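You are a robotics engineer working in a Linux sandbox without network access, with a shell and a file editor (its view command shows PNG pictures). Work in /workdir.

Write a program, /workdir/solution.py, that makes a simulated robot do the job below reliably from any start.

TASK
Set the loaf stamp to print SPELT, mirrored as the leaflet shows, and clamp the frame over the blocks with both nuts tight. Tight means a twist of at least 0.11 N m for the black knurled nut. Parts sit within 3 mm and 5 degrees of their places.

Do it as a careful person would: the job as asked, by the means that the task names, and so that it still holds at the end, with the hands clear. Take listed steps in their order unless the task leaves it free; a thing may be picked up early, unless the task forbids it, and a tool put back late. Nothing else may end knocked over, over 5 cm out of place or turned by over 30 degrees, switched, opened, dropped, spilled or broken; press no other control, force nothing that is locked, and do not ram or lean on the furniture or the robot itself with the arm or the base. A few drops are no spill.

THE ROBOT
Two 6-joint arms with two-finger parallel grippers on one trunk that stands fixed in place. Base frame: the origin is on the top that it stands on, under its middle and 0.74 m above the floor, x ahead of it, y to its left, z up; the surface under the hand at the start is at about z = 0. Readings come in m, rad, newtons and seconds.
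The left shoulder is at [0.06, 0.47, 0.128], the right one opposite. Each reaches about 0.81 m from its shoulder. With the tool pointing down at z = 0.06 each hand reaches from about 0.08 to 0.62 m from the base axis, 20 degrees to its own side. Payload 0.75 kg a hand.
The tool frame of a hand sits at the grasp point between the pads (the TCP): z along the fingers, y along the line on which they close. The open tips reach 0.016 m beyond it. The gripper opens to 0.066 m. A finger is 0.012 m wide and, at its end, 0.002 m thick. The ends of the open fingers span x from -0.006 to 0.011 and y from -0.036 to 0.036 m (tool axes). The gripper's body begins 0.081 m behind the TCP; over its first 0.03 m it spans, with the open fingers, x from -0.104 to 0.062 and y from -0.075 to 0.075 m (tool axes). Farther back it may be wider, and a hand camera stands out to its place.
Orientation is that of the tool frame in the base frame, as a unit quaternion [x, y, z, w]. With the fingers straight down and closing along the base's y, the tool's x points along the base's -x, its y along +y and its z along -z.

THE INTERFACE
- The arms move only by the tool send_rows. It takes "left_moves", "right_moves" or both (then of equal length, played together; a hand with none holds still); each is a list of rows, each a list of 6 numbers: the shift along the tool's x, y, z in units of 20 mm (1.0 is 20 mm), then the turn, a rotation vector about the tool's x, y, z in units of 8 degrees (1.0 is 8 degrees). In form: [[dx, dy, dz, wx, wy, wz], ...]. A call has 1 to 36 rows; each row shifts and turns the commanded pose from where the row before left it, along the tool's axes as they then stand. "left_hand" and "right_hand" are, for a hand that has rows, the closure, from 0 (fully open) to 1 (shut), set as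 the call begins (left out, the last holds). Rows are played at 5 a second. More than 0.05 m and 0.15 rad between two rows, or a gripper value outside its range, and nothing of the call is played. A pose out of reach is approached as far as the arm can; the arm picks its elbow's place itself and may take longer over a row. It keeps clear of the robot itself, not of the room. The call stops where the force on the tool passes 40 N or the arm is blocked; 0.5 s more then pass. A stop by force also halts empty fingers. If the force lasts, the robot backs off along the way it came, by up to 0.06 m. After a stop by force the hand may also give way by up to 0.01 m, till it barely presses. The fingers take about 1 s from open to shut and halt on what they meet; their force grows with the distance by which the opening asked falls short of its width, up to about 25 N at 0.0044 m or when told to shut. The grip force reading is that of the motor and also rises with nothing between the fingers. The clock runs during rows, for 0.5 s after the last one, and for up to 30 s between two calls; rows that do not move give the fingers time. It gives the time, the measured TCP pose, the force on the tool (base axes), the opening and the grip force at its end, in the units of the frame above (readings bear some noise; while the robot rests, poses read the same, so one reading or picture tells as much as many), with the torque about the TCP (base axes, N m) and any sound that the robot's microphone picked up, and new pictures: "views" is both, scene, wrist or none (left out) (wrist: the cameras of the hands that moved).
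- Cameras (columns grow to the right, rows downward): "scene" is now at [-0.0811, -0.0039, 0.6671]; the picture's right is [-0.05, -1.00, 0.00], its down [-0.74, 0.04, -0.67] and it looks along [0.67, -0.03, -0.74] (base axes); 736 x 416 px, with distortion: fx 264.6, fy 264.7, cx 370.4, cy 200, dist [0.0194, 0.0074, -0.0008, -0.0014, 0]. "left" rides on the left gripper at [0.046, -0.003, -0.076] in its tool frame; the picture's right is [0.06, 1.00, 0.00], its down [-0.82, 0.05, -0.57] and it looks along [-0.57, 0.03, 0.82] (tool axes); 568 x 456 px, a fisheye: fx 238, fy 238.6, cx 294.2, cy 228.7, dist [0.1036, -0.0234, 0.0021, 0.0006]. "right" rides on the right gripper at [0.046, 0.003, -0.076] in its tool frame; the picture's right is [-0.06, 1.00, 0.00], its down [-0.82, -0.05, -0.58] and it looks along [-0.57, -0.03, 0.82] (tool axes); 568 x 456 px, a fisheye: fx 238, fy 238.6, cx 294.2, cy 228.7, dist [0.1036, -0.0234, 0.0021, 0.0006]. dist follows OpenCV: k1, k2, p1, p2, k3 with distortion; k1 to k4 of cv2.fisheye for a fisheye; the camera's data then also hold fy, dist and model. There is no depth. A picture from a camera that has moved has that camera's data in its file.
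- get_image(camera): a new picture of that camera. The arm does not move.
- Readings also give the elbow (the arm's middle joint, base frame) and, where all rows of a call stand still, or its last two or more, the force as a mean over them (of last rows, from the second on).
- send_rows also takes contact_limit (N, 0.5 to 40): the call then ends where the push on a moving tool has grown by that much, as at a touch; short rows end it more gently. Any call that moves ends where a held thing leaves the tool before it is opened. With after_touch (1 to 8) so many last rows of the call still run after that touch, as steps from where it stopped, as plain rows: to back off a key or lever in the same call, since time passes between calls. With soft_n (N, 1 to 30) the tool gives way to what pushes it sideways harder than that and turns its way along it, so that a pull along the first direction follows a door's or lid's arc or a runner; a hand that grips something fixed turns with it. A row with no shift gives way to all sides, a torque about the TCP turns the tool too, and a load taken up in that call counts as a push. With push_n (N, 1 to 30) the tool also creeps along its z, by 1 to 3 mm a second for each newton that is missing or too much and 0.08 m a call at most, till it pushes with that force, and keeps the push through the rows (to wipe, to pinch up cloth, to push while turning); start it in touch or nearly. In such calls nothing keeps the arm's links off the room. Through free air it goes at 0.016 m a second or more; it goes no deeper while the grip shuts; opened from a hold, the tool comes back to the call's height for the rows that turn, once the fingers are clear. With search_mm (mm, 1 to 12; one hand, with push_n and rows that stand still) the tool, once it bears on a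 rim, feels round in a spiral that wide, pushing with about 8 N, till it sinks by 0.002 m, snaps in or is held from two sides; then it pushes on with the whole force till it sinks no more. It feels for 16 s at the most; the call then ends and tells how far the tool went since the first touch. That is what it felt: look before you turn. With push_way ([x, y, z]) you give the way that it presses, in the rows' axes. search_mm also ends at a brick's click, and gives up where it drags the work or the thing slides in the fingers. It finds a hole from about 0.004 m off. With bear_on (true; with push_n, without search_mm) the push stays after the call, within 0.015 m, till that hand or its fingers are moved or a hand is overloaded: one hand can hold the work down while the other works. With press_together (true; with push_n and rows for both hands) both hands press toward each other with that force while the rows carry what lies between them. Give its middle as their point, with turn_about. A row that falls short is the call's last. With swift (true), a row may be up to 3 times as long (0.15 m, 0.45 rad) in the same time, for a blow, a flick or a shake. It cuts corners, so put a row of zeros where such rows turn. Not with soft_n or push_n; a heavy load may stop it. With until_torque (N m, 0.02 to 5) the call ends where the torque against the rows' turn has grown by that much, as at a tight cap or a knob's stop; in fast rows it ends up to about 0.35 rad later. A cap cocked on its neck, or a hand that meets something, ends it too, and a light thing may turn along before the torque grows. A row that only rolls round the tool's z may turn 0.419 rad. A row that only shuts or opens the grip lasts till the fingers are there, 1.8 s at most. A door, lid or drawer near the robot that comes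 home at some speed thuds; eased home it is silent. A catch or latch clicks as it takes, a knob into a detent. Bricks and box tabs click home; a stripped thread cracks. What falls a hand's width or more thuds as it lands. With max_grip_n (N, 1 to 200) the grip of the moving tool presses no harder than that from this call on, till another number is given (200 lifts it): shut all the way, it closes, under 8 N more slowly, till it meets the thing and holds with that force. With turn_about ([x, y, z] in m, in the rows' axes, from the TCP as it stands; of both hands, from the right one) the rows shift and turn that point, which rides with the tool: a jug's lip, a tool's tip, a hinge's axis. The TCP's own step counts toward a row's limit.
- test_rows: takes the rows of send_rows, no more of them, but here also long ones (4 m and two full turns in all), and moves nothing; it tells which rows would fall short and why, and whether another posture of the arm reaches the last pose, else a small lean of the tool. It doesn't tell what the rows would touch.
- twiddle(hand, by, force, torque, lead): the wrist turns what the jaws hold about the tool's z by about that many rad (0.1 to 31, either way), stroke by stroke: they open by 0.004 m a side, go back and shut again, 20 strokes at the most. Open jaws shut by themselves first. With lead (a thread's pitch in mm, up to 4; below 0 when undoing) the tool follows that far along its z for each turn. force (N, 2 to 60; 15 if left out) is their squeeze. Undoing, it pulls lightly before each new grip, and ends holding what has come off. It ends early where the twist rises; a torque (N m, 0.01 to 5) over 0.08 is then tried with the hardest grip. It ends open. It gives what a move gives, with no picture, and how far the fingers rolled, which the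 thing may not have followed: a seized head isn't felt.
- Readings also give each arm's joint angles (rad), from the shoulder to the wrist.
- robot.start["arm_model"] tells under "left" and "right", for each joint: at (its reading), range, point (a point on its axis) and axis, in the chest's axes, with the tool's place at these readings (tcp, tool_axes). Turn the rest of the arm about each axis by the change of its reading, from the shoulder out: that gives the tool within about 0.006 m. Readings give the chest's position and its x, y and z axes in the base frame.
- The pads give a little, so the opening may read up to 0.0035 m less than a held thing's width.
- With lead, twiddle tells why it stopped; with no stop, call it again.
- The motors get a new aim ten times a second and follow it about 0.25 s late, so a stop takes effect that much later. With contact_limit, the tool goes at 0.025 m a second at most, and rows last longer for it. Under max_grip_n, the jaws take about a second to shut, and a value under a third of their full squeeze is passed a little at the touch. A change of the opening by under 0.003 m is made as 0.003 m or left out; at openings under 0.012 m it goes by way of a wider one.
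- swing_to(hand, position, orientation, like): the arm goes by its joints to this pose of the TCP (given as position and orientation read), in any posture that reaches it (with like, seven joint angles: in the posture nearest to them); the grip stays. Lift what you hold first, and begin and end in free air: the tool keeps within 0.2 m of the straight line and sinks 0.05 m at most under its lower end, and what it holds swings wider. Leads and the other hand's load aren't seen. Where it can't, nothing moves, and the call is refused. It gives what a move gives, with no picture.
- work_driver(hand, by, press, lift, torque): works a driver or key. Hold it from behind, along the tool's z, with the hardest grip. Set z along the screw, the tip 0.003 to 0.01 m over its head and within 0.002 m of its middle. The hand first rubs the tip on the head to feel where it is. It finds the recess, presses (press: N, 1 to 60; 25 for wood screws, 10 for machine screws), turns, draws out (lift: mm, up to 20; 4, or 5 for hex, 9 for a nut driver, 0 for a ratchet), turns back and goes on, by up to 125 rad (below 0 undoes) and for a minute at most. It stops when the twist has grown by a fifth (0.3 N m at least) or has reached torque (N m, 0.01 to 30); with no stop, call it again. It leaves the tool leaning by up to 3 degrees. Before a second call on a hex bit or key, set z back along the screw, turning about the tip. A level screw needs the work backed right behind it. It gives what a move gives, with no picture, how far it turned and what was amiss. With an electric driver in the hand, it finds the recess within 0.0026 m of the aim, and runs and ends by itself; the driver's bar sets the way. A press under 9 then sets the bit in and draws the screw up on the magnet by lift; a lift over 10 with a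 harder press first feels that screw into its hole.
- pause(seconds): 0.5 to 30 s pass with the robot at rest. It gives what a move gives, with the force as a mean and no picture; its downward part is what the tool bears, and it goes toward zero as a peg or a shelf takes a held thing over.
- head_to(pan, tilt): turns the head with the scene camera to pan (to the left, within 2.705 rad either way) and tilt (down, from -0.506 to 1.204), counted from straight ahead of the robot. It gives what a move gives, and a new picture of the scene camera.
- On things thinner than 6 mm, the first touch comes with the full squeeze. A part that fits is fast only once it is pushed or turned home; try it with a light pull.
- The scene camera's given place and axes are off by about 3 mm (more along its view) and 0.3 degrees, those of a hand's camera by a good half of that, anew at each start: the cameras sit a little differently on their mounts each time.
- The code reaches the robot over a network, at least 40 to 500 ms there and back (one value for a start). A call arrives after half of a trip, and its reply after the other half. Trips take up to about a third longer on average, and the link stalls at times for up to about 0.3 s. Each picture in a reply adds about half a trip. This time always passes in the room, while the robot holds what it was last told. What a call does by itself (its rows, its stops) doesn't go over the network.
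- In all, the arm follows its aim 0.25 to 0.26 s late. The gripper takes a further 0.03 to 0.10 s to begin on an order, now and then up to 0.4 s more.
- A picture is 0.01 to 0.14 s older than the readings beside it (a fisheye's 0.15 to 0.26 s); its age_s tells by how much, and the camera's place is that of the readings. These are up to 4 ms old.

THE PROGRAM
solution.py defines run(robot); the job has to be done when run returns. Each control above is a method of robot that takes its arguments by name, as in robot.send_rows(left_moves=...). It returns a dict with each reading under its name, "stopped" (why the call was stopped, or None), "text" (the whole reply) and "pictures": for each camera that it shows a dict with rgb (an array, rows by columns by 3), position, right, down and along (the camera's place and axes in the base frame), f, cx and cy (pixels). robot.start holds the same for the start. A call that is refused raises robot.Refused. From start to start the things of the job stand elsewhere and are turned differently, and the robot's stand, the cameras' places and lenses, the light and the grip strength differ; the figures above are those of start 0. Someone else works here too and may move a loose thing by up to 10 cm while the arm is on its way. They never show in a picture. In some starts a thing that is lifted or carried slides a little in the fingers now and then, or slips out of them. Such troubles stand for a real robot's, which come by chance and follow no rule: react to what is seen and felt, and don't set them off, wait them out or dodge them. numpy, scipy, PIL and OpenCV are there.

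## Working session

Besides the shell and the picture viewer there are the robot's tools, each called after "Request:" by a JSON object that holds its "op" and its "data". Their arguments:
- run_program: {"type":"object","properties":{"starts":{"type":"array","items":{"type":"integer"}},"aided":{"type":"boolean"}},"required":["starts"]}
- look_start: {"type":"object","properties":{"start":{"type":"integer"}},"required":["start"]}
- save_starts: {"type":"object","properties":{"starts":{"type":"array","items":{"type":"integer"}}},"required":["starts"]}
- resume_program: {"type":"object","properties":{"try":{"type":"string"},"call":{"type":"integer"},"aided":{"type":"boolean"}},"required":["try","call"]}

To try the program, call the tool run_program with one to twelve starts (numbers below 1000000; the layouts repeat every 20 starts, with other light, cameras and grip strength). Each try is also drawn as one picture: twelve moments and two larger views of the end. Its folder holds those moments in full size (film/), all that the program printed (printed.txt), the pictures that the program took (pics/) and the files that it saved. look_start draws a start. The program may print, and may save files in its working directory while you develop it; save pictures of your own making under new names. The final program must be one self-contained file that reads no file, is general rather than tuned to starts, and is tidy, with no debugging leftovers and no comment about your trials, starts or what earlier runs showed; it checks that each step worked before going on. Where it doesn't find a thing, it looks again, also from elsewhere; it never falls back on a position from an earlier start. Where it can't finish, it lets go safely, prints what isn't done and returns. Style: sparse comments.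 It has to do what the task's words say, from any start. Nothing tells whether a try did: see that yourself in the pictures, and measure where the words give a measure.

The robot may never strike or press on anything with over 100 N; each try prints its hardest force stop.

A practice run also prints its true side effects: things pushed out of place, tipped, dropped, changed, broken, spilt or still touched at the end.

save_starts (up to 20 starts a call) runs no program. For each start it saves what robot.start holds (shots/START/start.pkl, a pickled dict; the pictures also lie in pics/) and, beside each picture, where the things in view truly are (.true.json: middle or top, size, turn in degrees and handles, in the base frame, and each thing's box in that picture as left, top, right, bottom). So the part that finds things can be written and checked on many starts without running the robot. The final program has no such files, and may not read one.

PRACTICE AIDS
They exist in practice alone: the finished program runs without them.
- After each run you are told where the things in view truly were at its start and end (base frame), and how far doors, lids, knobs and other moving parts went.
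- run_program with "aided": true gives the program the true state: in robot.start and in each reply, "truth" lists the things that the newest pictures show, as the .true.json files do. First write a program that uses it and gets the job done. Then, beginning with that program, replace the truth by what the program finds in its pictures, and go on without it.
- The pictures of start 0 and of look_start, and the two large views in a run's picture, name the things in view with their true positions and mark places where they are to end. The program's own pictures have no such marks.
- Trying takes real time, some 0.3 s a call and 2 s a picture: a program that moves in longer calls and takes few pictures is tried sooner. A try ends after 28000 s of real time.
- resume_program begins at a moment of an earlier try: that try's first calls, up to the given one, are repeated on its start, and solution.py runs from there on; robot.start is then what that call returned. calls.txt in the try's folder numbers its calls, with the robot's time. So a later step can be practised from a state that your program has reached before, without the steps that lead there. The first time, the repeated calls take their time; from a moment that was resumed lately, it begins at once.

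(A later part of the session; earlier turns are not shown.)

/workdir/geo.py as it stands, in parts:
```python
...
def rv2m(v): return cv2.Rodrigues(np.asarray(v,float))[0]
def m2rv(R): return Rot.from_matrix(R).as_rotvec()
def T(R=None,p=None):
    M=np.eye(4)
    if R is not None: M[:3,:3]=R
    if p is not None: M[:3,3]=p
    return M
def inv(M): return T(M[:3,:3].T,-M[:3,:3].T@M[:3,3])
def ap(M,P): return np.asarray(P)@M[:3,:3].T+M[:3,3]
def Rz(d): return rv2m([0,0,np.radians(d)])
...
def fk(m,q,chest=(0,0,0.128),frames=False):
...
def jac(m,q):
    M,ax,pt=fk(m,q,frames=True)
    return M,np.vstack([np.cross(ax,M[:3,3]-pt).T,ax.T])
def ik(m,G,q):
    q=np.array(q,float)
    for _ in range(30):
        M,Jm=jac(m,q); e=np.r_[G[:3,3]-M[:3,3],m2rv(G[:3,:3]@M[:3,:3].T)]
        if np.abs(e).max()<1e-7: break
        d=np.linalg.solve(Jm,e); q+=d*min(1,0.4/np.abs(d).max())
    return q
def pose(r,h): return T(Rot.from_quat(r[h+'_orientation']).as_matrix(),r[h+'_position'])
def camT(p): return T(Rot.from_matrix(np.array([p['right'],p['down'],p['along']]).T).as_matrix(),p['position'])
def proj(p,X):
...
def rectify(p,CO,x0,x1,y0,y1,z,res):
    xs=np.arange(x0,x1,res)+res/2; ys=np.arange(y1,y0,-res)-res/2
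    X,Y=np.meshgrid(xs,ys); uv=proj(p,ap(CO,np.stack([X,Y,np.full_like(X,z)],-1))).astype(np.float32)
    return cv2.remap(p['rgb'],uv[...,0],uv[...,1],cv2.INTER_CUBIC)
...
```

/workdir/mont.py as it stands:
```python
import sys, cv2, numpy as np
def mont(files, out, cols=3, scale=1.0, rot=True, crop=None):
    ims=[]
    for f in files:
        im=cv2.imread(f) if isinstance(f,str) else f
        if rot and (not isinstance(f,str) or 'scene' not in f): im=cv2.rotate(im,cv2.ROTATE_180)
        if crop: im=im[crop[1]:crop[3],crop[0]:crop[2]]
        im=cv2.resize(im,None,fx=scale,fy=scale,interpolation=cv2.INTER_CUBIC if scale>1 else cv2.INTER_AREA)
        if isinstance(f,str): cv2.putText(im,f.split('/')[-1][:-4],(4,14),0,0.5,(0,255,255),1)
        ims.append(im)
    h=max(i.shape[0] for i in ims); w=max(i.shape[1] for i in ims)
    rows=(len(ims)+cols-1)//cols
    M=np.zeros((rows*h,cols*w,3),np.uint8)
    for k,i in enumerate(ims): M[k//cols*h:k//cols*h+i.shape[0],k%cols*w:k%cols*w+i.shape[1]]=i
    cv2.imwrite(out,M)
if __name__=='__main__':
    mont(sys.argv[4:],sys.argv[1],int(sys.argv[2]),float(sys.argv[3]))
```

```bash
cd /workdir; cat > fr.py <<'EOF'
from geo import *
from scipy.optimize import least_squares
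np.set_printoptions(precision=1,suppress=True,linewidth=170)
for s in (3,9,15):
  st,log=pickle.load(open(f'runs/005_start{s}/out.pkl','rb'))
  for h in ('left','right'):
    m=st['arm_model'][h]; D=[];E=[];Q=[];C=[];JI=[];LV=[]
    prev=None
    for l in log:
        if l['h']!=h: continue
        r=l['r'];q=np.array(r[h+'_joint angles'])[J]; qc=ik(m,l['cmd'],q)
        if prev is not None and l['tag']!='fing':
            qe=ik(m,T(Rot.from_matrix([prev[:3,:3],l['cmd'][:3,:3]]).mean([.15,.85]).as_matrix(),prev[:3,3]*.15+.85*l['cmd'][:3,3]),qc)
            M,Jm=jac(m,q); _,ax,pt=fk(m,q,frames=True)
            D.append(qc-qe);E.append(qc-q);Q.append(q);C.append(l['cmd']);JI.append(np.linalg.inv(Jm)); LV.append(np.hypot(*(pt[4]-pt[1])[:2]))
        prev=l['cmd']
    D,E,JI,LV=np.array(D),np.array(E),np.array(JI),np.array(LV)
    p0=np.array(st[h+'_position'])
    def res(x):
        dE=np.array([Ji@np.r_[x[:3]+np.cross(x[3:6],c[:3,3]-p0),x[3:6]] for Ji,c in zip(JI,C)])
        r=E+dE-x[6:12]*np.sign(D); r[:,1]-=x[12]; r[:,2]-=x[13]
        return r*(np.abs(D)>0.008)
    o=least_squares(lambda x:np.r_[res(x).ravel(),x[:3]*0.3],np.zeros(14),loss='soft_l1',f_scale=0.002)
    r=res(o.x)
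    print(s,h,'off',o.x[:6]*1e3,'band',o.x[6:12]*1e3,'bias',o.x[12:]*1e3,'res',np.sqrt((r**2).sum(0)/(np.abs(D)>0.008).sum(0))*1e3, np.degrees(m2rv(pose(st,h)[:3,:3]@np.diag([-1,1,-1.])))*17.45)
    if s==9 and h=='left':
        for i in np.argsort(D[:,1]): print('   ',D[i]*1e3,r[i]*1e3,round(LV[i],3))
EOF
python3 fr.py
```

```text
3 left off [ -0.9   1.1   7.  -13.7  -9.5   2.2] band [ 2.2 16.8  8.4  3.6  2.8  2.7] bias [-19.7  -3.5] res [2.1 5.3 6.  2.5 4.5 3.4] [10.  8. -2.]
3 right off [ -1.4  -1.1   9.2  13.  -15.4  -0.8] band [ 2.8 18.1  8.2  1.4  2.1  3.7] bias [-27.5  -2.3] res [2.5 4.6 5.8 2.7 5.2 3.3] [-8.  8.  0.]
9 left off [ -0.3  -0.3   6.6 -12.2 -10.3   1.8] band [ 1.6 16.9  6.6  3.3  3.5  3. ] bias [-15.9  -6.2] res [2.5 5.4 5.5 2.3 4.4 3.4] [8. 8. 0.]
    [-51.5 -82.7 109.  -10.6 -31.7  17.1] [ 2.6 -0.3  5.5  2.2  0.   2.1] 0.363
    [ -63.8  -75.6   79.4   10.8  -19.9 -183.2] [ 6.5  7.2  2.9 -3.9 -3.8  3.7] 0.316
    [ -32.   -67.6   68.3   16.1    2.4 -184.5] [-0.2  4.4  5.3 -0.5 -0.   3.4] 0.333
    [ 40.4 -65.2  35.3  12.2  34.4  49.3] [-5.4 14.7 -6.6  1.9  9.3 -8. ] 0.292
    [-33.8 -53.   83.9  -0.  -30.9 -33.8] [-0.1 -2.6 -1.8  0.   0.7  2.4] 0.446
    [  1.  -52.4 100.5  -5.1 -45.8 -10.7] [ 0.   1.6 -2.4  0.  -3.3  3.1] 0.42
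    [-17.6 -50.7  85.4 -17.  -19.7  48.9] [-0.3  3.6 -0.2  0.3  5.7  0.1] 0.367
    [ 14.7 -50.   28.8  22.4  28.5  -2. ] [ 3.4  9.8  2.3 -2.2 -2.   0. ] 0.318
    [ -35.3  -48.5   38.2   -0.8   13.2 -126.1] [ 0.9 -2.1  7.2  0.  -1.3 -1.2] 0.377
    [ -7.  -43.6  62.7  10.7  -8.5  97.9] [-0.  -1.3 -1.4 -0.9  4.5 -0.4] 0.404
    [-27.3 -42.1  66.5   0.  -24.3 -27.3] [-3.4 -9.8 11.6 -0.  -5.7 -3.7] 0.449
    [-36.2 -38.9  38.    6.8  -0.1 137. ] [ 2.1  1.  -0.1 -0.  -0.  -0.5] 0.394
    [-19.1 -35.7  50.5   0.3 -21.   13.4] [-5.9 -4.9  5.2  0.  -6.2 -4.1] 0.451
    [-18.7 -32.3  62.4  -0.  -30.2 -18.7] [-0.8 -5.5 -5.4  0.   4.1 -0.6] 0.469
    [-12.8 -26.4  29.5 -20.8 -10.5 -16.9] [-2.   5.1 -6.  -1.3  2.5 -1.4] 0.425
    [-52.9 -24.5  28.8  10.1  21.2 -52.5] [ -0.5 -12.3  -0.4   0.8   6.1   4.4] 0.505
    [ 36.8 -20.2  15.3  19.6  17.1 -90.9] [-1.1  7.1 -2.2 -1.8  3.7 -7.3] 0.354
    [   7.   -12.2   16.2   -0.    -4.1 -103.5] [  0.  -11.9  -2.8   0.    0.   -0.5] 0.526
    [ 22.4 -11.2  15.4  -4.3   0.5 143.2] [-1.  -1.8  2.7  0.  -0.  -0.3] 0.441
    [ 28.4  -4.6  61.8  39.9 -39.6   6.8] [-0.4 -0.   7.   5.5 -1.1  0. ] 0.433
    [-12.3  -0.8  11.1   1.6 -23.9 -34.2] [ 3.1  0.  -9.3 -0.   5.7  3.6] 0.469
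    [   0.    -0.2   -9.7   -0.1    9.8 -110.5] [-0.   0.   0.7  0.  -2.6  1.9] 0.519
    [ -0.   -0.2  -9.7   0.1   9.8 141.6] [ 0.  -0.   2.6 -0.   1.5  4.3] 0.526
    [ -0.    0.8   8.6  -0.   -9.5 110.5] [ 0.  -0.  -0.4  0.   3.5  3.6] 0.525
    [  2.5   3.    6.3 -18.   -6.1 -50.1] [-0.  -0.   0.  -0.1 -0.  -0.9] 0.485
    [  0.    4.6  17.2  -0.  -21.8   0. ] [-0.  -0.   2.1  0.  -2.9 -0. ] 0.519
    [ -7.2  10.7   9.6  11.1 -18.7 -76.8] [-0.   4.5 -3.7  0.7  1.2  3.9] 0.466
    [ -6.6  12.9 -33.1  -0.   20.2  -6.6] [-0.   0.4 -7.8  0.   4.1 -0. ] 0.536
    [-26.8  13.    5.1 -13.3 -41.2 -36.2] [ 2.2  5.7  0.  -1.6 -1.  -0.8] 0.404
    [  3.2  13.3  -8.8  -0.1  -4.6 113.7] [ 0.  -2.1  2.8  0.   0.   5. ] 0.534
    [ -6.3  14.9 -22.1  -5.8  11.5  76.3] [ 0.   3.4  0.2  0.  -2.1  9.5] 0.341
    [ -32.1   20.3  -48.3   -7.3   -3.3 -202.9] [-2.  -0.1 -1.5  0.  -0.   0.8] 0.474
    [  10.1   22.   -80.1   -0.1   58.1 -164.5] [-0.6 -0.5 -2.   0.  -1.  -1.9] 0.477
    [ -8.1  23.  -64.6  -1.2  47.9 162.1] [ 0.6  1.9 -0.7  0.  -0.8 -1.5] 0.46
    [  3.1  25.3 -49.2   9.5  22.5  49.6] [-0.   0.2 -2.6  2.9 -0.3  0. ] 0.49
    [ -33.8   29.1  -61.    29.8   71.8 -145.4] [ 1.  -5.   5.5 -4.4 -3.7  5.2] 0.518
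    [  8.1  30.8 -34.7   0.    3.9   8.1] [ 1.6 -6.3  6.4 -0.  -0.   1.2] 0.535
    [ 46.   34.  -50.7   5.   18.5  -0.2] [ 0.7  6.7 -0.   0.  -2.7  0. ] 0.414
    [  7.4  37.2 -69.1   0.   31.9   7.4] [ -0.   -0.5 -10.5  -0.    3.8   0. ] 0.56
    [ 76.3  44.5 -44.1 -84.1  -2.   99.3] [  0.5   2.3 -12.5  -1.4   0.   -2.8] 0.5
    [ -5.7  45.7 -43.3 -18.5  -6.9 -71.9] [-0.   1.5  1.4  1.5  0.  -0.3] 0.401
    [ 17.4  47.5 -82.6   0.   35.1  17.4] [-0.2  1.8 -8.9 -0.   5.9 -1.1] 0.517
    [ -4.   53.2 -65.9  -5.1   2.7 -73.5] [-0.  -1.1  1.   0.  -0.  -0.6] 0.516
    [ 12.2  56.3 -75.1  16.2   8.1 162.8] [-1.8 -3.2  6.1  0.7 -6.2 -4.3] 0.47
    [  -8.3   59.4 -100.4    1.7   37.9    4.9] [-4.4  9.  -6.1  0.   2.8 -0. ] 0.459
    [ 27.8  66.7 -89.7   1.   31.  155. ] [-1.1 -2.   4.3 -0.  -2.1  3. ] 0.479
    [  13.1   79.1 -134.2    4.6   60.3   28.4] [  3.3   2.6 -15.2  -0.   13.7   0.9] 0.483
    [  25.6   86.7 -127.2    0.1   41.8  161.6] [ 1.5 -5.   9.5 -0.  -6.2 -2.5] 0.479
    [  18.    87.7 -161.7    0.    74.    18. ] [ 3.  -4.9  2.4 -0.  -0.9  3.5] 0.56
    [  27.2  125.4 -227.7   -4.7  106.  -132. ] [-2.8 -2.1 -1.5  0.   1.1 -2.2] 0.54
    [ -18.1  133.4 -265.3    3.2  130.  -157.2] [-0.3 -1.9  0.8 -0.   3.7 -3.7] 0.548
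9 right off [ -0.4  -1.    8.4  15.9 -15.6   0.1] band [ 2.7 18.8  8.6  2.6  2.6  4.1] bias [-22.9  -7.6] res [1.9 5.4 6.8 2.  5.6 2.9] [-8.  8. -4.]
15 left off [ -1.2  -0.9   6.6  12.4 -14.2   3. ] band [ 1.9 15.7  6.9  3.3  3.1  2.1] bias [-16.5  -5.2] res [2.9 5.8 4.2 2.5 3.7 4.3] [-16.  34.   0.]
15 right off [ -0.1  -0.1   6.8   6.4 -14.    1.3] band [ 2.4 18.3  7.5  4.7  4.7  3. ] bias [-22.9  -5. ] res [2.4 4.3 4.5 2.2 4.  3.2] [-6.  6.  2.]
```

```bash
cd /workdir; cat > ov.py <<'EOF'
from geo import *
from mont import mont
def draw(p,CO,segs,col=(0,255,0),im=None,sc=1):
    if im is None: im=cv2.resize(p['rgb'],None,fx=sc,fy=sc,interpolation=cv2.INTER_CUBIC)
    for a,b in segs:
        P=np.linspace(a,b,20); X=ap(CO,P); X=X[X[:,2]>0.005]
        if len(X)<2: continue
        uv=(proj(p,X)+.5)*sc-.5
        cv2.polylines(im,[np.round(uv*16).astype(np.int32)],False,col,1,cv2.LINE_AA,4)
    return im
def rect(x0,x1,y0,y1,z):
    c=[(x0,y0,z),(x1,y0,z),(x1,y1,z),(x0,y1,z)]
    return [(c[i],c[(i+1)%4]) for i in range(4)]
if __name__=='__main__':
    ims=[]
    for s,y in ((3,.07),(9,.07),(15,-.03)):
        st,log=pickle.load(open(f'runs/005_start{s}/out.pkl','rb'))
        L=[l for l in log if l['tag']=='stock']
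        for l in (L[0],L[8],L[19+8]):
            p=l['r']['pictures'][l['h']]
            CO=inv(camT(p))@T(Rz(-90),[.365,y,.042])
            ims.append(draw(p,CO,rect(-.14,.14,-.045,.045,0)+rect(-.42,.42,-.165,.175,-.03))[...,::-1].copy())
    mont(ims,'pics/a.png',3,1)
EOF
python3 ov.py
```

```text
(no output)
```

View /workdir/pics/a.png

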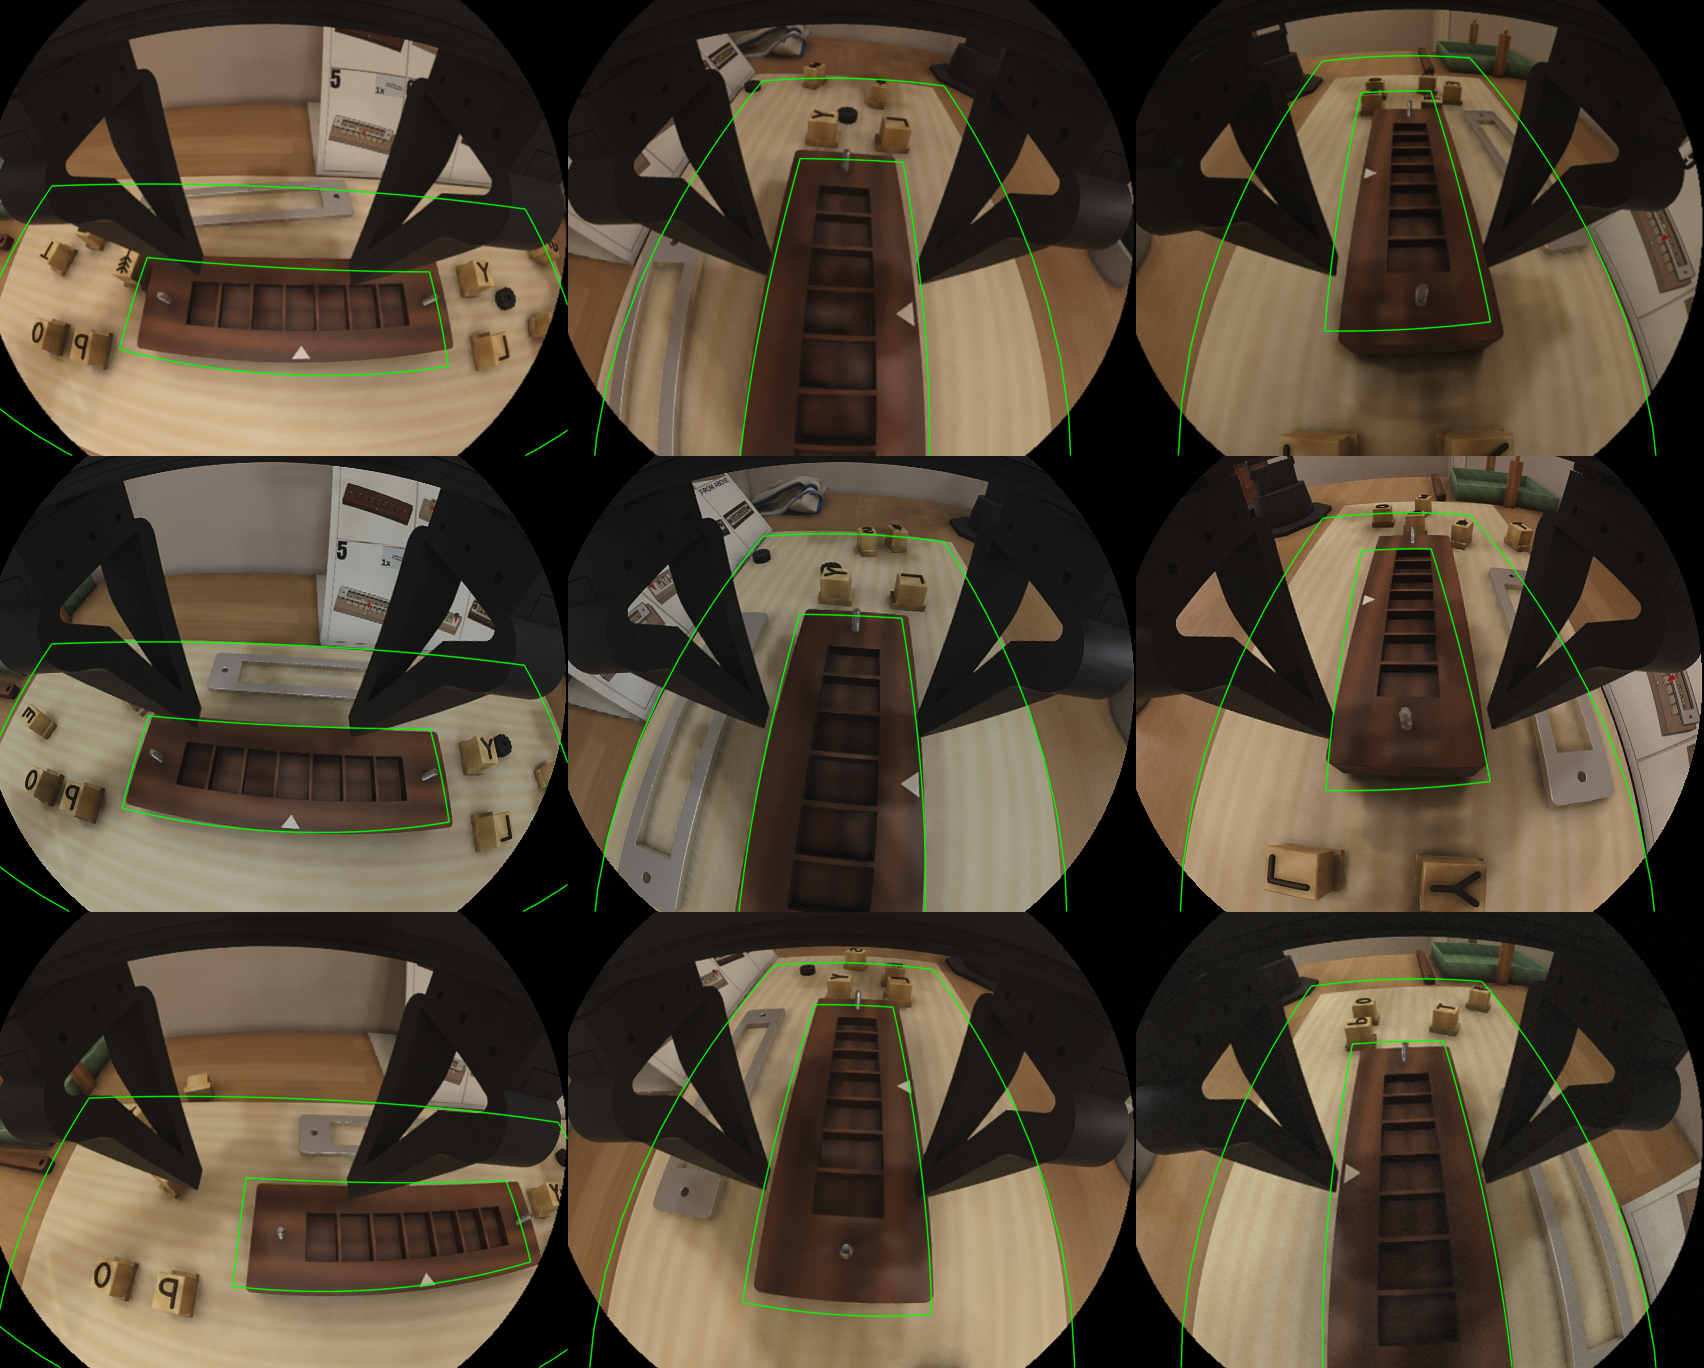

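```bash
cd /workdir; python3 -c "
from ov import *
st,log=pickle.load(open(f'runs/005_start3/out.pkl','rb'))
L=[l for l in log if l['tag']=='fing']
print([l['r'][l['h']+'_width'] for l in L])
g=lambda im:(np.clip(im/255.,0,1)**0.55*255).astype(np.uint8)
mont([g(L[i]['r']['pictures'][L[i]['h']]['rgb'][...,::-1]) for i in (0,2,3,4,5,10)],'pics/a.png',3,1.15,rot=False)
"
```

```text
[0.066, 0.053, 0.04, 0.0299, 0.02, 0.0, 0.066, 0.066, 0.053, 0.04, 0.0299, 0.02, 0.0, 0.066]
```

View /workdir/pics/a.png

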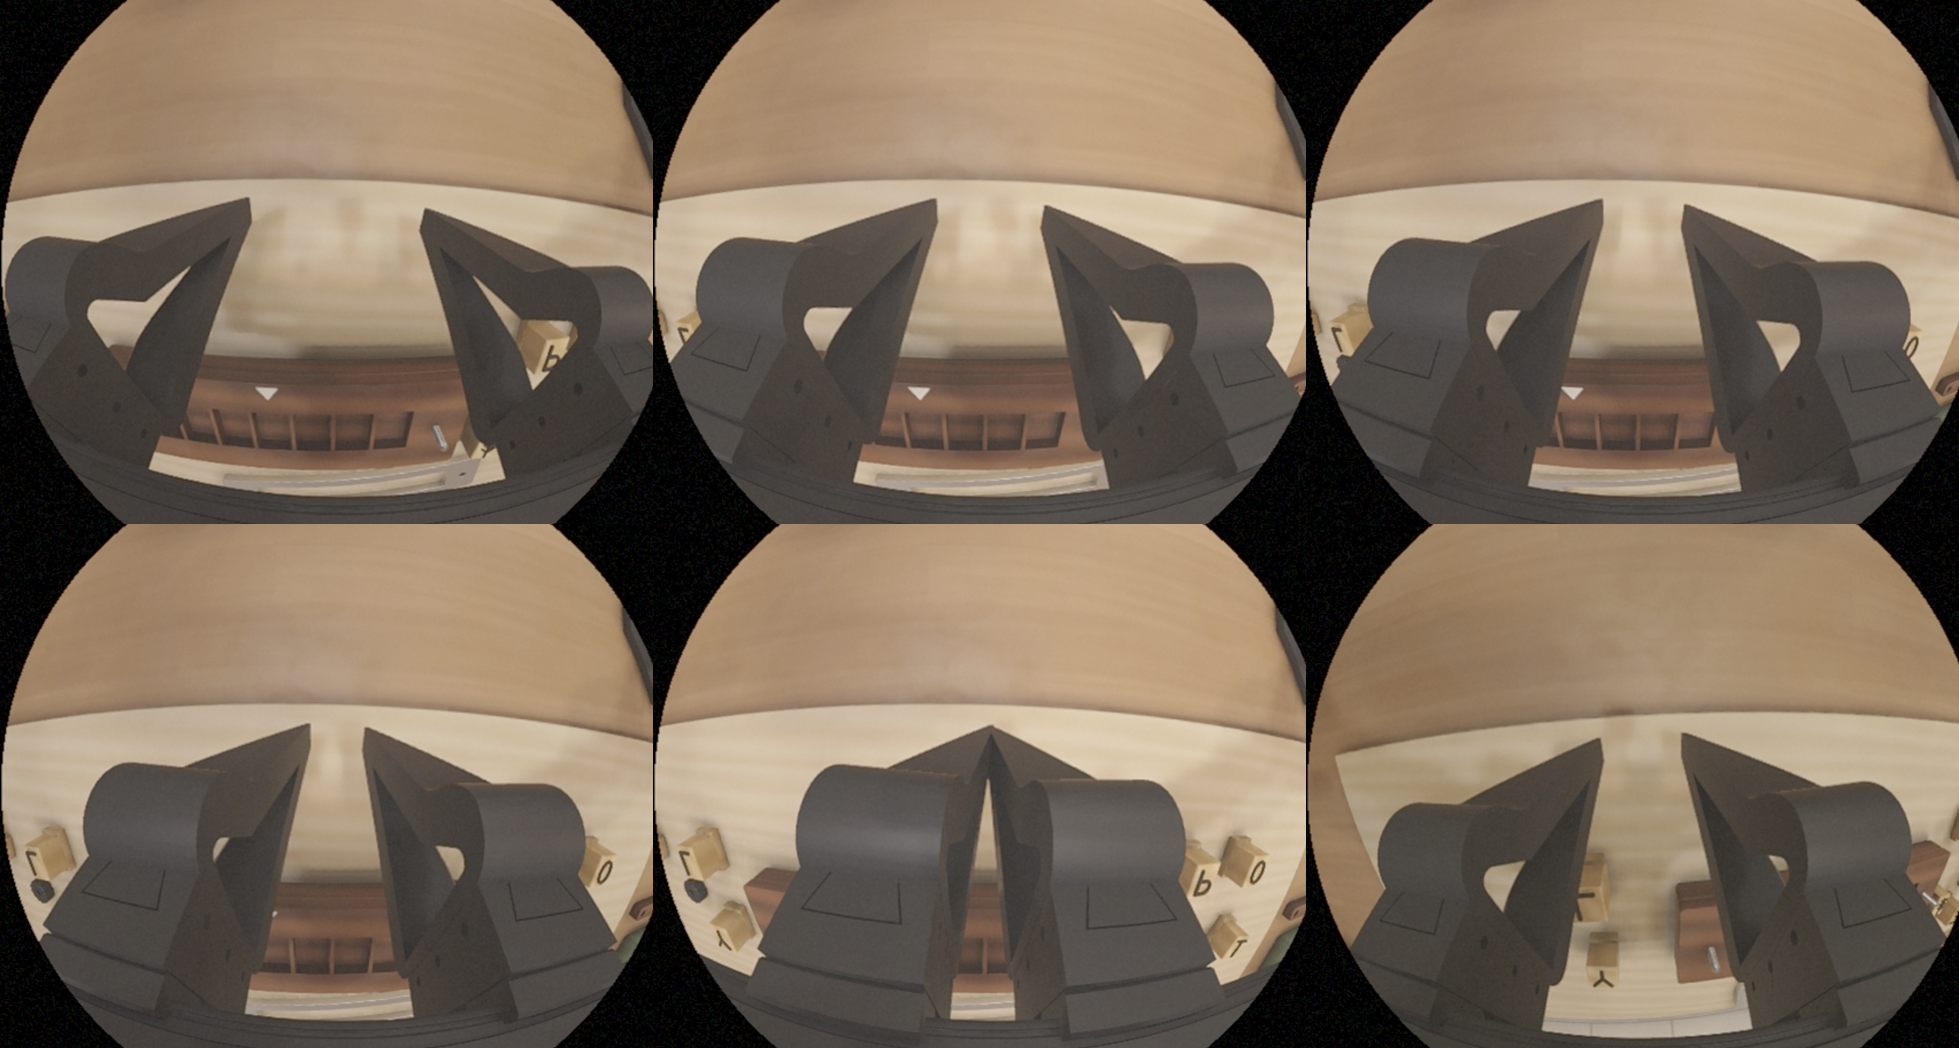

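```bash
cd /workdir; cat > fing.py <<'EOF'
from ov import *
from scipy.optimize import least_squares
np.set_printoptions(precision=2,suppress=True,linewidth=170)
st,log=pickle.load(open(f'runs/005_start3/out.pkl','rb'))
L=[l for l in log if l['tag']=='fing']
g=lambda im:(np.clip(im/255.,0,1)**0.55*255).astype(np.uint8)
# hand-picked silhouette corners (picture px) at two openings, left camera, triangulated through the opening
s=1.15
pts={ # name: (open 66 left finger, open 30 left finger, open66 right finger, open30 right finger)
'A':((249,198),(1602-1306,199),(425,209),(1686-1306,205)),
'B':((251,223),(1603-1306,222),(419,232),(1681-1306,227)),
'C':((187,420),(1548-1306,437),(470,440),(1721-1306,445)),
'D':((158,436),(1535-1306,450),(495,448),(1738-1306,452)),
'E':((149,468),(1528-1306,486),(504,479),(1741-1306,491)),
'F':((88,249),(1497-1306,243),(556,268),(1788-1306,263)),
'G':((45,237),(1415-1306,238),(620,266),(1868-1306,262)),
}
p=L[0]['r']['pictures']['left']; TC=inv(pose(L[0]['r'],'left'))@camT(p); CT=inv(TC)
for k,v in pts.items():
    uv=(np.array(v)+.5)/s-.5
    def res(x): return (proj(p,ap(CT,[[x[0],sg*(x[1]+w/2),x[2]] for sg,w in ((-1,.066),(-1,.03),(1,.066),(1,.03))]))-uv).ravel()
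    o=least_squares(res,[0,0.001,-0.02],x_scale=.01); print(k,o.x*1e3,o.fun)
print(TC)
EOF
python3 fing.py; python3 -c "
import json
for s in range(20):
    print({t['name'][:14]:t['size'] for t in json.load(open(f'/workdir/shots/{s}/pics/000_scene.true.json'))['things'] if 'board' in t['name'] or 'stock' in t['name'] or 'leaf' in t['name']or 'frame' in t['name']})
" | sort | uniq -c
```

```text
A [ 6.72  0.91 19.8 ] [ 0.29  0.36 -0.07  0.74  0.3  -0.7   0.05 -0.39]
B [-2.63  0.33 18.51] [ 1.03 -0.96  0.3   1.42  0.71 -1.06  0.7   0.7 ]
C [-36.18  10.33 -48.59] [-0.98  6.65  0.31 -0.32 -0.3  -3.37  0.23 -3.02]
D [-21.22   8.86 -57.29] [ 1.98  0.33 -0.54 -0.42  1.39 -2.14 -0.07  2.2 ]
E [-21.08   8.32 -65.92] [ 1.27  1.5   0.67  0.12  0.83 -0.95  1.26 -0.56]
F [ 24.21   8.35 -43.09] [14.85 -3.63  2.4   4.64 10.88 -0.03  6.93  0.18]
G [ 25.75  23.99 -43.47] [ 1.49  0.12  1.41  0.42  0.53  0.08  2.43 -0.34]
[[ 0.06 -0.82 -0.57  0.05]
 [ 1.    0.05  0.04 -0.  ]
 [-0.   -0.57  0.82 -0.08]
 [ 0.    0.    0.    1.  ]]
     19 {'walnut stamp s': [0.28, 0.09, 0.052], 'keeper frame': [0.266, 0.054, 0.008], 'loaf stamp boa': [0.84, 0.34, 0.012], 'loaf stamp lea': [0.42, 0.193, 0.265]}
      1 {'walnut stamp s': [0.28, 0.09, 0.052], 'keeper frame': [0.266, 0.054, 0.008], 'loaf stamp lea': [0.42, 0.193, 0.265], 'loaf stamp boa': [0.84, 0.34, 0.012]}
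```

```bash
cd /workdir; cat > vis0.py <<'EOF'
from geo import *
def sample(img,uv):
    u=np.ascontiguousarray(uv.reshape(-1,uv.shape[-2],2) if uv.ndim>2 else uv[None],np.float32)
    o=cv2.remap(img,u,None,cv2.INTER_LINEAR,borderMode=cv2.BORDER_CONSTANT)
    return o.reshape(uv.shape[:-1]+img.shape[2:])
FINGER=np.array([[8,-1.5,21],[-3.5,-1.5,20],[-38,7,-48],[-22,6,-57],[-22,6,-70],[10,8,-76],[24,60,-70],[27,40,-45],[26.5,24,-42],[25,18,-38]])*1e-3
class View:
    def __init__(s,r,h):
        s.p=p=r['pictures'][h]; s.C=camT(p); s.mount=inv(pose(r,h))@s.C
        rgb=cv2.GaussianBlur(p['rgb'].astype(np.float32),(0,0),0.6)
        s.rgb=rgb; s.grey=rgb.mean(2); s.pale=rgb[...,2]*.6+rgb[...,1]*.4
        H,W=s.grey.shape; ok=np.zeros((H,W),np.uint8)
        cv2.circle(ok,(284,228),276,1,-1); ok[:3]=0;ok[-3:]=0;ok[:,:3]=0;ok[:,-3:]=0
        CT=inv(s.mount); w=r[h+'_width']
        for sg in (-1,1):
            F=(FINGER+[0,w/2,0])*[1,sg,1]
            P=np.vstack([np.linspace(F[i],F[(i+1)%len(F)],8) for i in range(len(F))])
            cv2.fillPoly(ok,[proj(p,ap(CT,P)).round().astype(np.int32)],0)
        P=np.c_[np.full(30,-.021),np.linspace(-.3,.3,30)**3/.09,np.full(30,-.063)]
        cv2.fillPoly(ok,[np.vstack([proj(p,ap(CT,P)),[[W+50,H+50],[-50,H+50]]]).round().astype(np.int32)],0)
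        s.ok=cv2.erode(ok,np.ones((9,9),np.uint8)).astype(np.float32)
def seg(a,b,bright,step,w=1.,kind=0):
    a,b=np.array(a,float),np.array(b,float); L=np.linalg.norm(b-a); n=max(2,int(round(L/step)))
    P=a+(b-a)*((np.arange(n)+.5)/n)[:,None]
    return np.c_[P,np.tile((b-a)/L,(n,1)),np.tile(bright,(n,1)),np.full(n,w),np.full(n,kind)]
def search(v,img,CO,E,R,thr=0.08):
    X=ap(CO,E[:,:3]); uv=proj(v.p,X)
    t=proj(v.p,ap(CO,E[:,:3]+1e-4*E[:,3:6]))-uv; t/=np.linalg.norm(t,axis=1,keepdims=True)+1e-12
    n=np.c_[-t[:,1],t[:,0]]; b=((proj(v.p,ap(CO,E[:,:3]+1e-4*E[:,6:9]))-uv)*n).sum(1); n*=np.where(b<0,-1,1)[:,None]
    k=np.arange(-R-1.5,R+1.6,.5); U=uv[:,None]+k[None,:,None]*n[:,None]
    I=sum(sample(img,U+o*t[:,None]) for o in (-1.2,0,1.2))/3; ok=sample(v.ok,U)>.99
    g=(I[:,4:]-I[:,:-4]); k=k[2:-2]; ok=ok[:,4:]&ok[:,:-4]
    g=np.where((np.abs(E[:,6:9]).sum(1)==0)[:,None],np.abs(g),g)
    rel=g/((I[:,4:]+I[:,:-4])/2+5)
    peak=(g[:,1:-1]>=g[:,:-2])&(g[:,1:-1]>g[:,2:])&ok[:,1:-1]
    sc=np.where(peak,rel[:,1:-1],0)*np.exp(-.7*(k[1:-1]/R)**2); i=sc.argmax(1)+1; a=np.arange(len(E))
    d=k[i]+.25*(g[a,i-1]-g[a,i+1])/np.minimum(g[a,i-1]-2*g[a,i]+g[a,i+1],-1e-6)
    vis=(sample(v.ok,uv)>.99)&(X[:,2]>0.005)
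    wt=np.clip(np.where(peak[a,i-1],rel[a,i],0)/thr-.3,0,1)*vis
    return uv+d[:,None]*n,n,wt,vis
def solve(v,CO,E,tg,n,wt,scale,prior=None):
    for _ in range(4):
        X=ap(CO,E[:,:3]); uv=proj(v.p,X); r=((tg-uv)*n).sum(1)
        G=np.stack([((proj(v.p,X+1e-5*e)-uv)*n).sum(1)/1e-5 for e in np.eye(3)],1)
        Jm=np.c_[G,np.cross(X,G)]; w=wt*E[:,9]/(1+(r/scale)**2)**2
        H=Jm.T@(Jm*w[:,None])+np.diag([1e4]*3+[1e2]*3)*prior; d=np.linalg.solve(H,Jm.T@(w*r))
        CO=T(rv2m(d[3:]),d[:3])@CO
    return CO,r
G0=dict(h=.030,pitch=.027,pw=.0245,pl=.039,ty0=-.042,ty1=-.031,tw=.007,hx=.14,hy=.045)
def stock_edges(eye,g,detail):
    E=[];hx,hy,h=g['hx'],g['hy'],g['h']
    for ax,sg in ((0,1),(0,-1),(1,1),(1,-1)):
        n=np.eye(3)[ax]*sg; t=np.eye(3)[1-ax]; c=n*(hx,hy)[ax]; L=(hy,hx)[ax]-.005
        if (eye-c)@n<0: E.append(seg(c-t*L,c+t*L,n,.004))
        elif detail: E.append(seg(c-t*L,c+t*L,-n,.004,.3,2))
        if (eye-c)@n>0.01: E.append(seg(c-t*L-[0,0,h],c+t*L-[0,0,h],[0,0,-1],.004,.3 if not detail else .02,3))
    tri=np.array([[-g['tw'],g['ty0'],0],[g['tw'],g['ty0'],0],[0,g['ty1'],0]])
    for i in range(3):
        a,b=tri[i],tri[(i+1)%3]; E.append(seg(a*.85+b*.15,a*.15+b*.85,tri.mean(0)-(a+b)/2,.0012,1,4))
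    if detail:
        for k in range(-3,4):
            x,a,b=k*g['pitch'],g['pw']/2,g['pl']/2
            for sg in (-1,1):
                E.append(seg([x+sg*a,-b+.002,0],[x+sg*a,b-.002,0],[sg,0,0],.003,1,5 if (eye[0]-x-sg*a)*sg<0 else 6))
                E.append(seg([x-a+.002,sg*b,0],[x+a-.002,sg*b,0],[0,sg,0],.003,1,7 if (eye[1]-sg*b)*sg<0 else 8))
    return np.vstack(E)
def board_edges(c=(0,.005,-.03)):
    E=[]
    for ax,sg in ((0,1),(0,-1),(1,1),(1,-1)):
        n=np.eye(3)[ax]*sg; t=np.eye(3)[1-ax]; m=c+n*(.42,.17)[ax]; L=(.17,.42)[ax]-.005
        E.append(seg(m-t*L,m+t*L,-n,.015,1,1))
    return np.vstack(E)
def fit_stock(v,CO,g=G0,radii=(30,20,12,8,4,2.5,2),detail=True):
    for R in radii:
        E=stock_edges(inv(CO)[:3,3],g,detail and R<3)
        tg,n,wt,vis=search(v,v.grey,CO,E,R,.5 if R>3 else .1)
        if R>3 :
            B=board_edges(); o=search(v,v.pale,CO,B,R,.3)
            E=np.vstack([E,B]);tg,n,wt,vis=[np.concatenate(z) for z in zip((tg,n,wt,vis),o)]
        CO,r=solve(v,CO,E,tg,n,wt,R*.5 if R>3 else .7,1.)
    return CO,E,tg,n,wt,r
EOF
cat > t1.py <<'EOF'
from vis0 import *
from ov import *
ims=[]
for s,y in ((3,.07),(9,.07),(15,-.03)):
    st,log=pickle.load(open(f'runs/005_start{s}/out.pkl','rb'))
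    L=[l for l in log if l['tag']=='stock']
    for l in (L[1],L[8]):
        v=View(l['r'],l['h']); CO=inv(v.C)@T(Rz(-90),[.365,y,.042])
        CO,E,tg,n,wt,r=fit_stock(v,CO,detail=False)
        im=rectify(v.p,CO,-.15,.15,-.055,.055,0,.0002)
        im=(np.clip(im/180.,0,1)**.6*255).astype(np.uint8)
        for x in np.arange(-.14,.141,.01): cv2.line(im,(int((x+.15)/.0002),270),(int((x+.15)/.0002),280),(0,255,0))
        for yy in np.arange(-.045,.046,.005): cv2.line(im,(745,int((yy+.055)/.0002)),(755,int((yy+.055)/.0002)),(0,255,0))
        ims.append(im[...,::-1])
mont(ims[:2]+ims[3:4],'pics/a.png',1,1,rot=False)
cv2.imwrite('pics/b.png',(v.rgb*(.4+.6*v.ok[...,None]))[...,::-1]*1.5)
EOF
python3 t1.py
```

```text
[ WARN:0@1.229] global loadsave.cpp:1063 imwrite_ Unsupported depth image for selected encoder is fallbacked to CV_8U.
```

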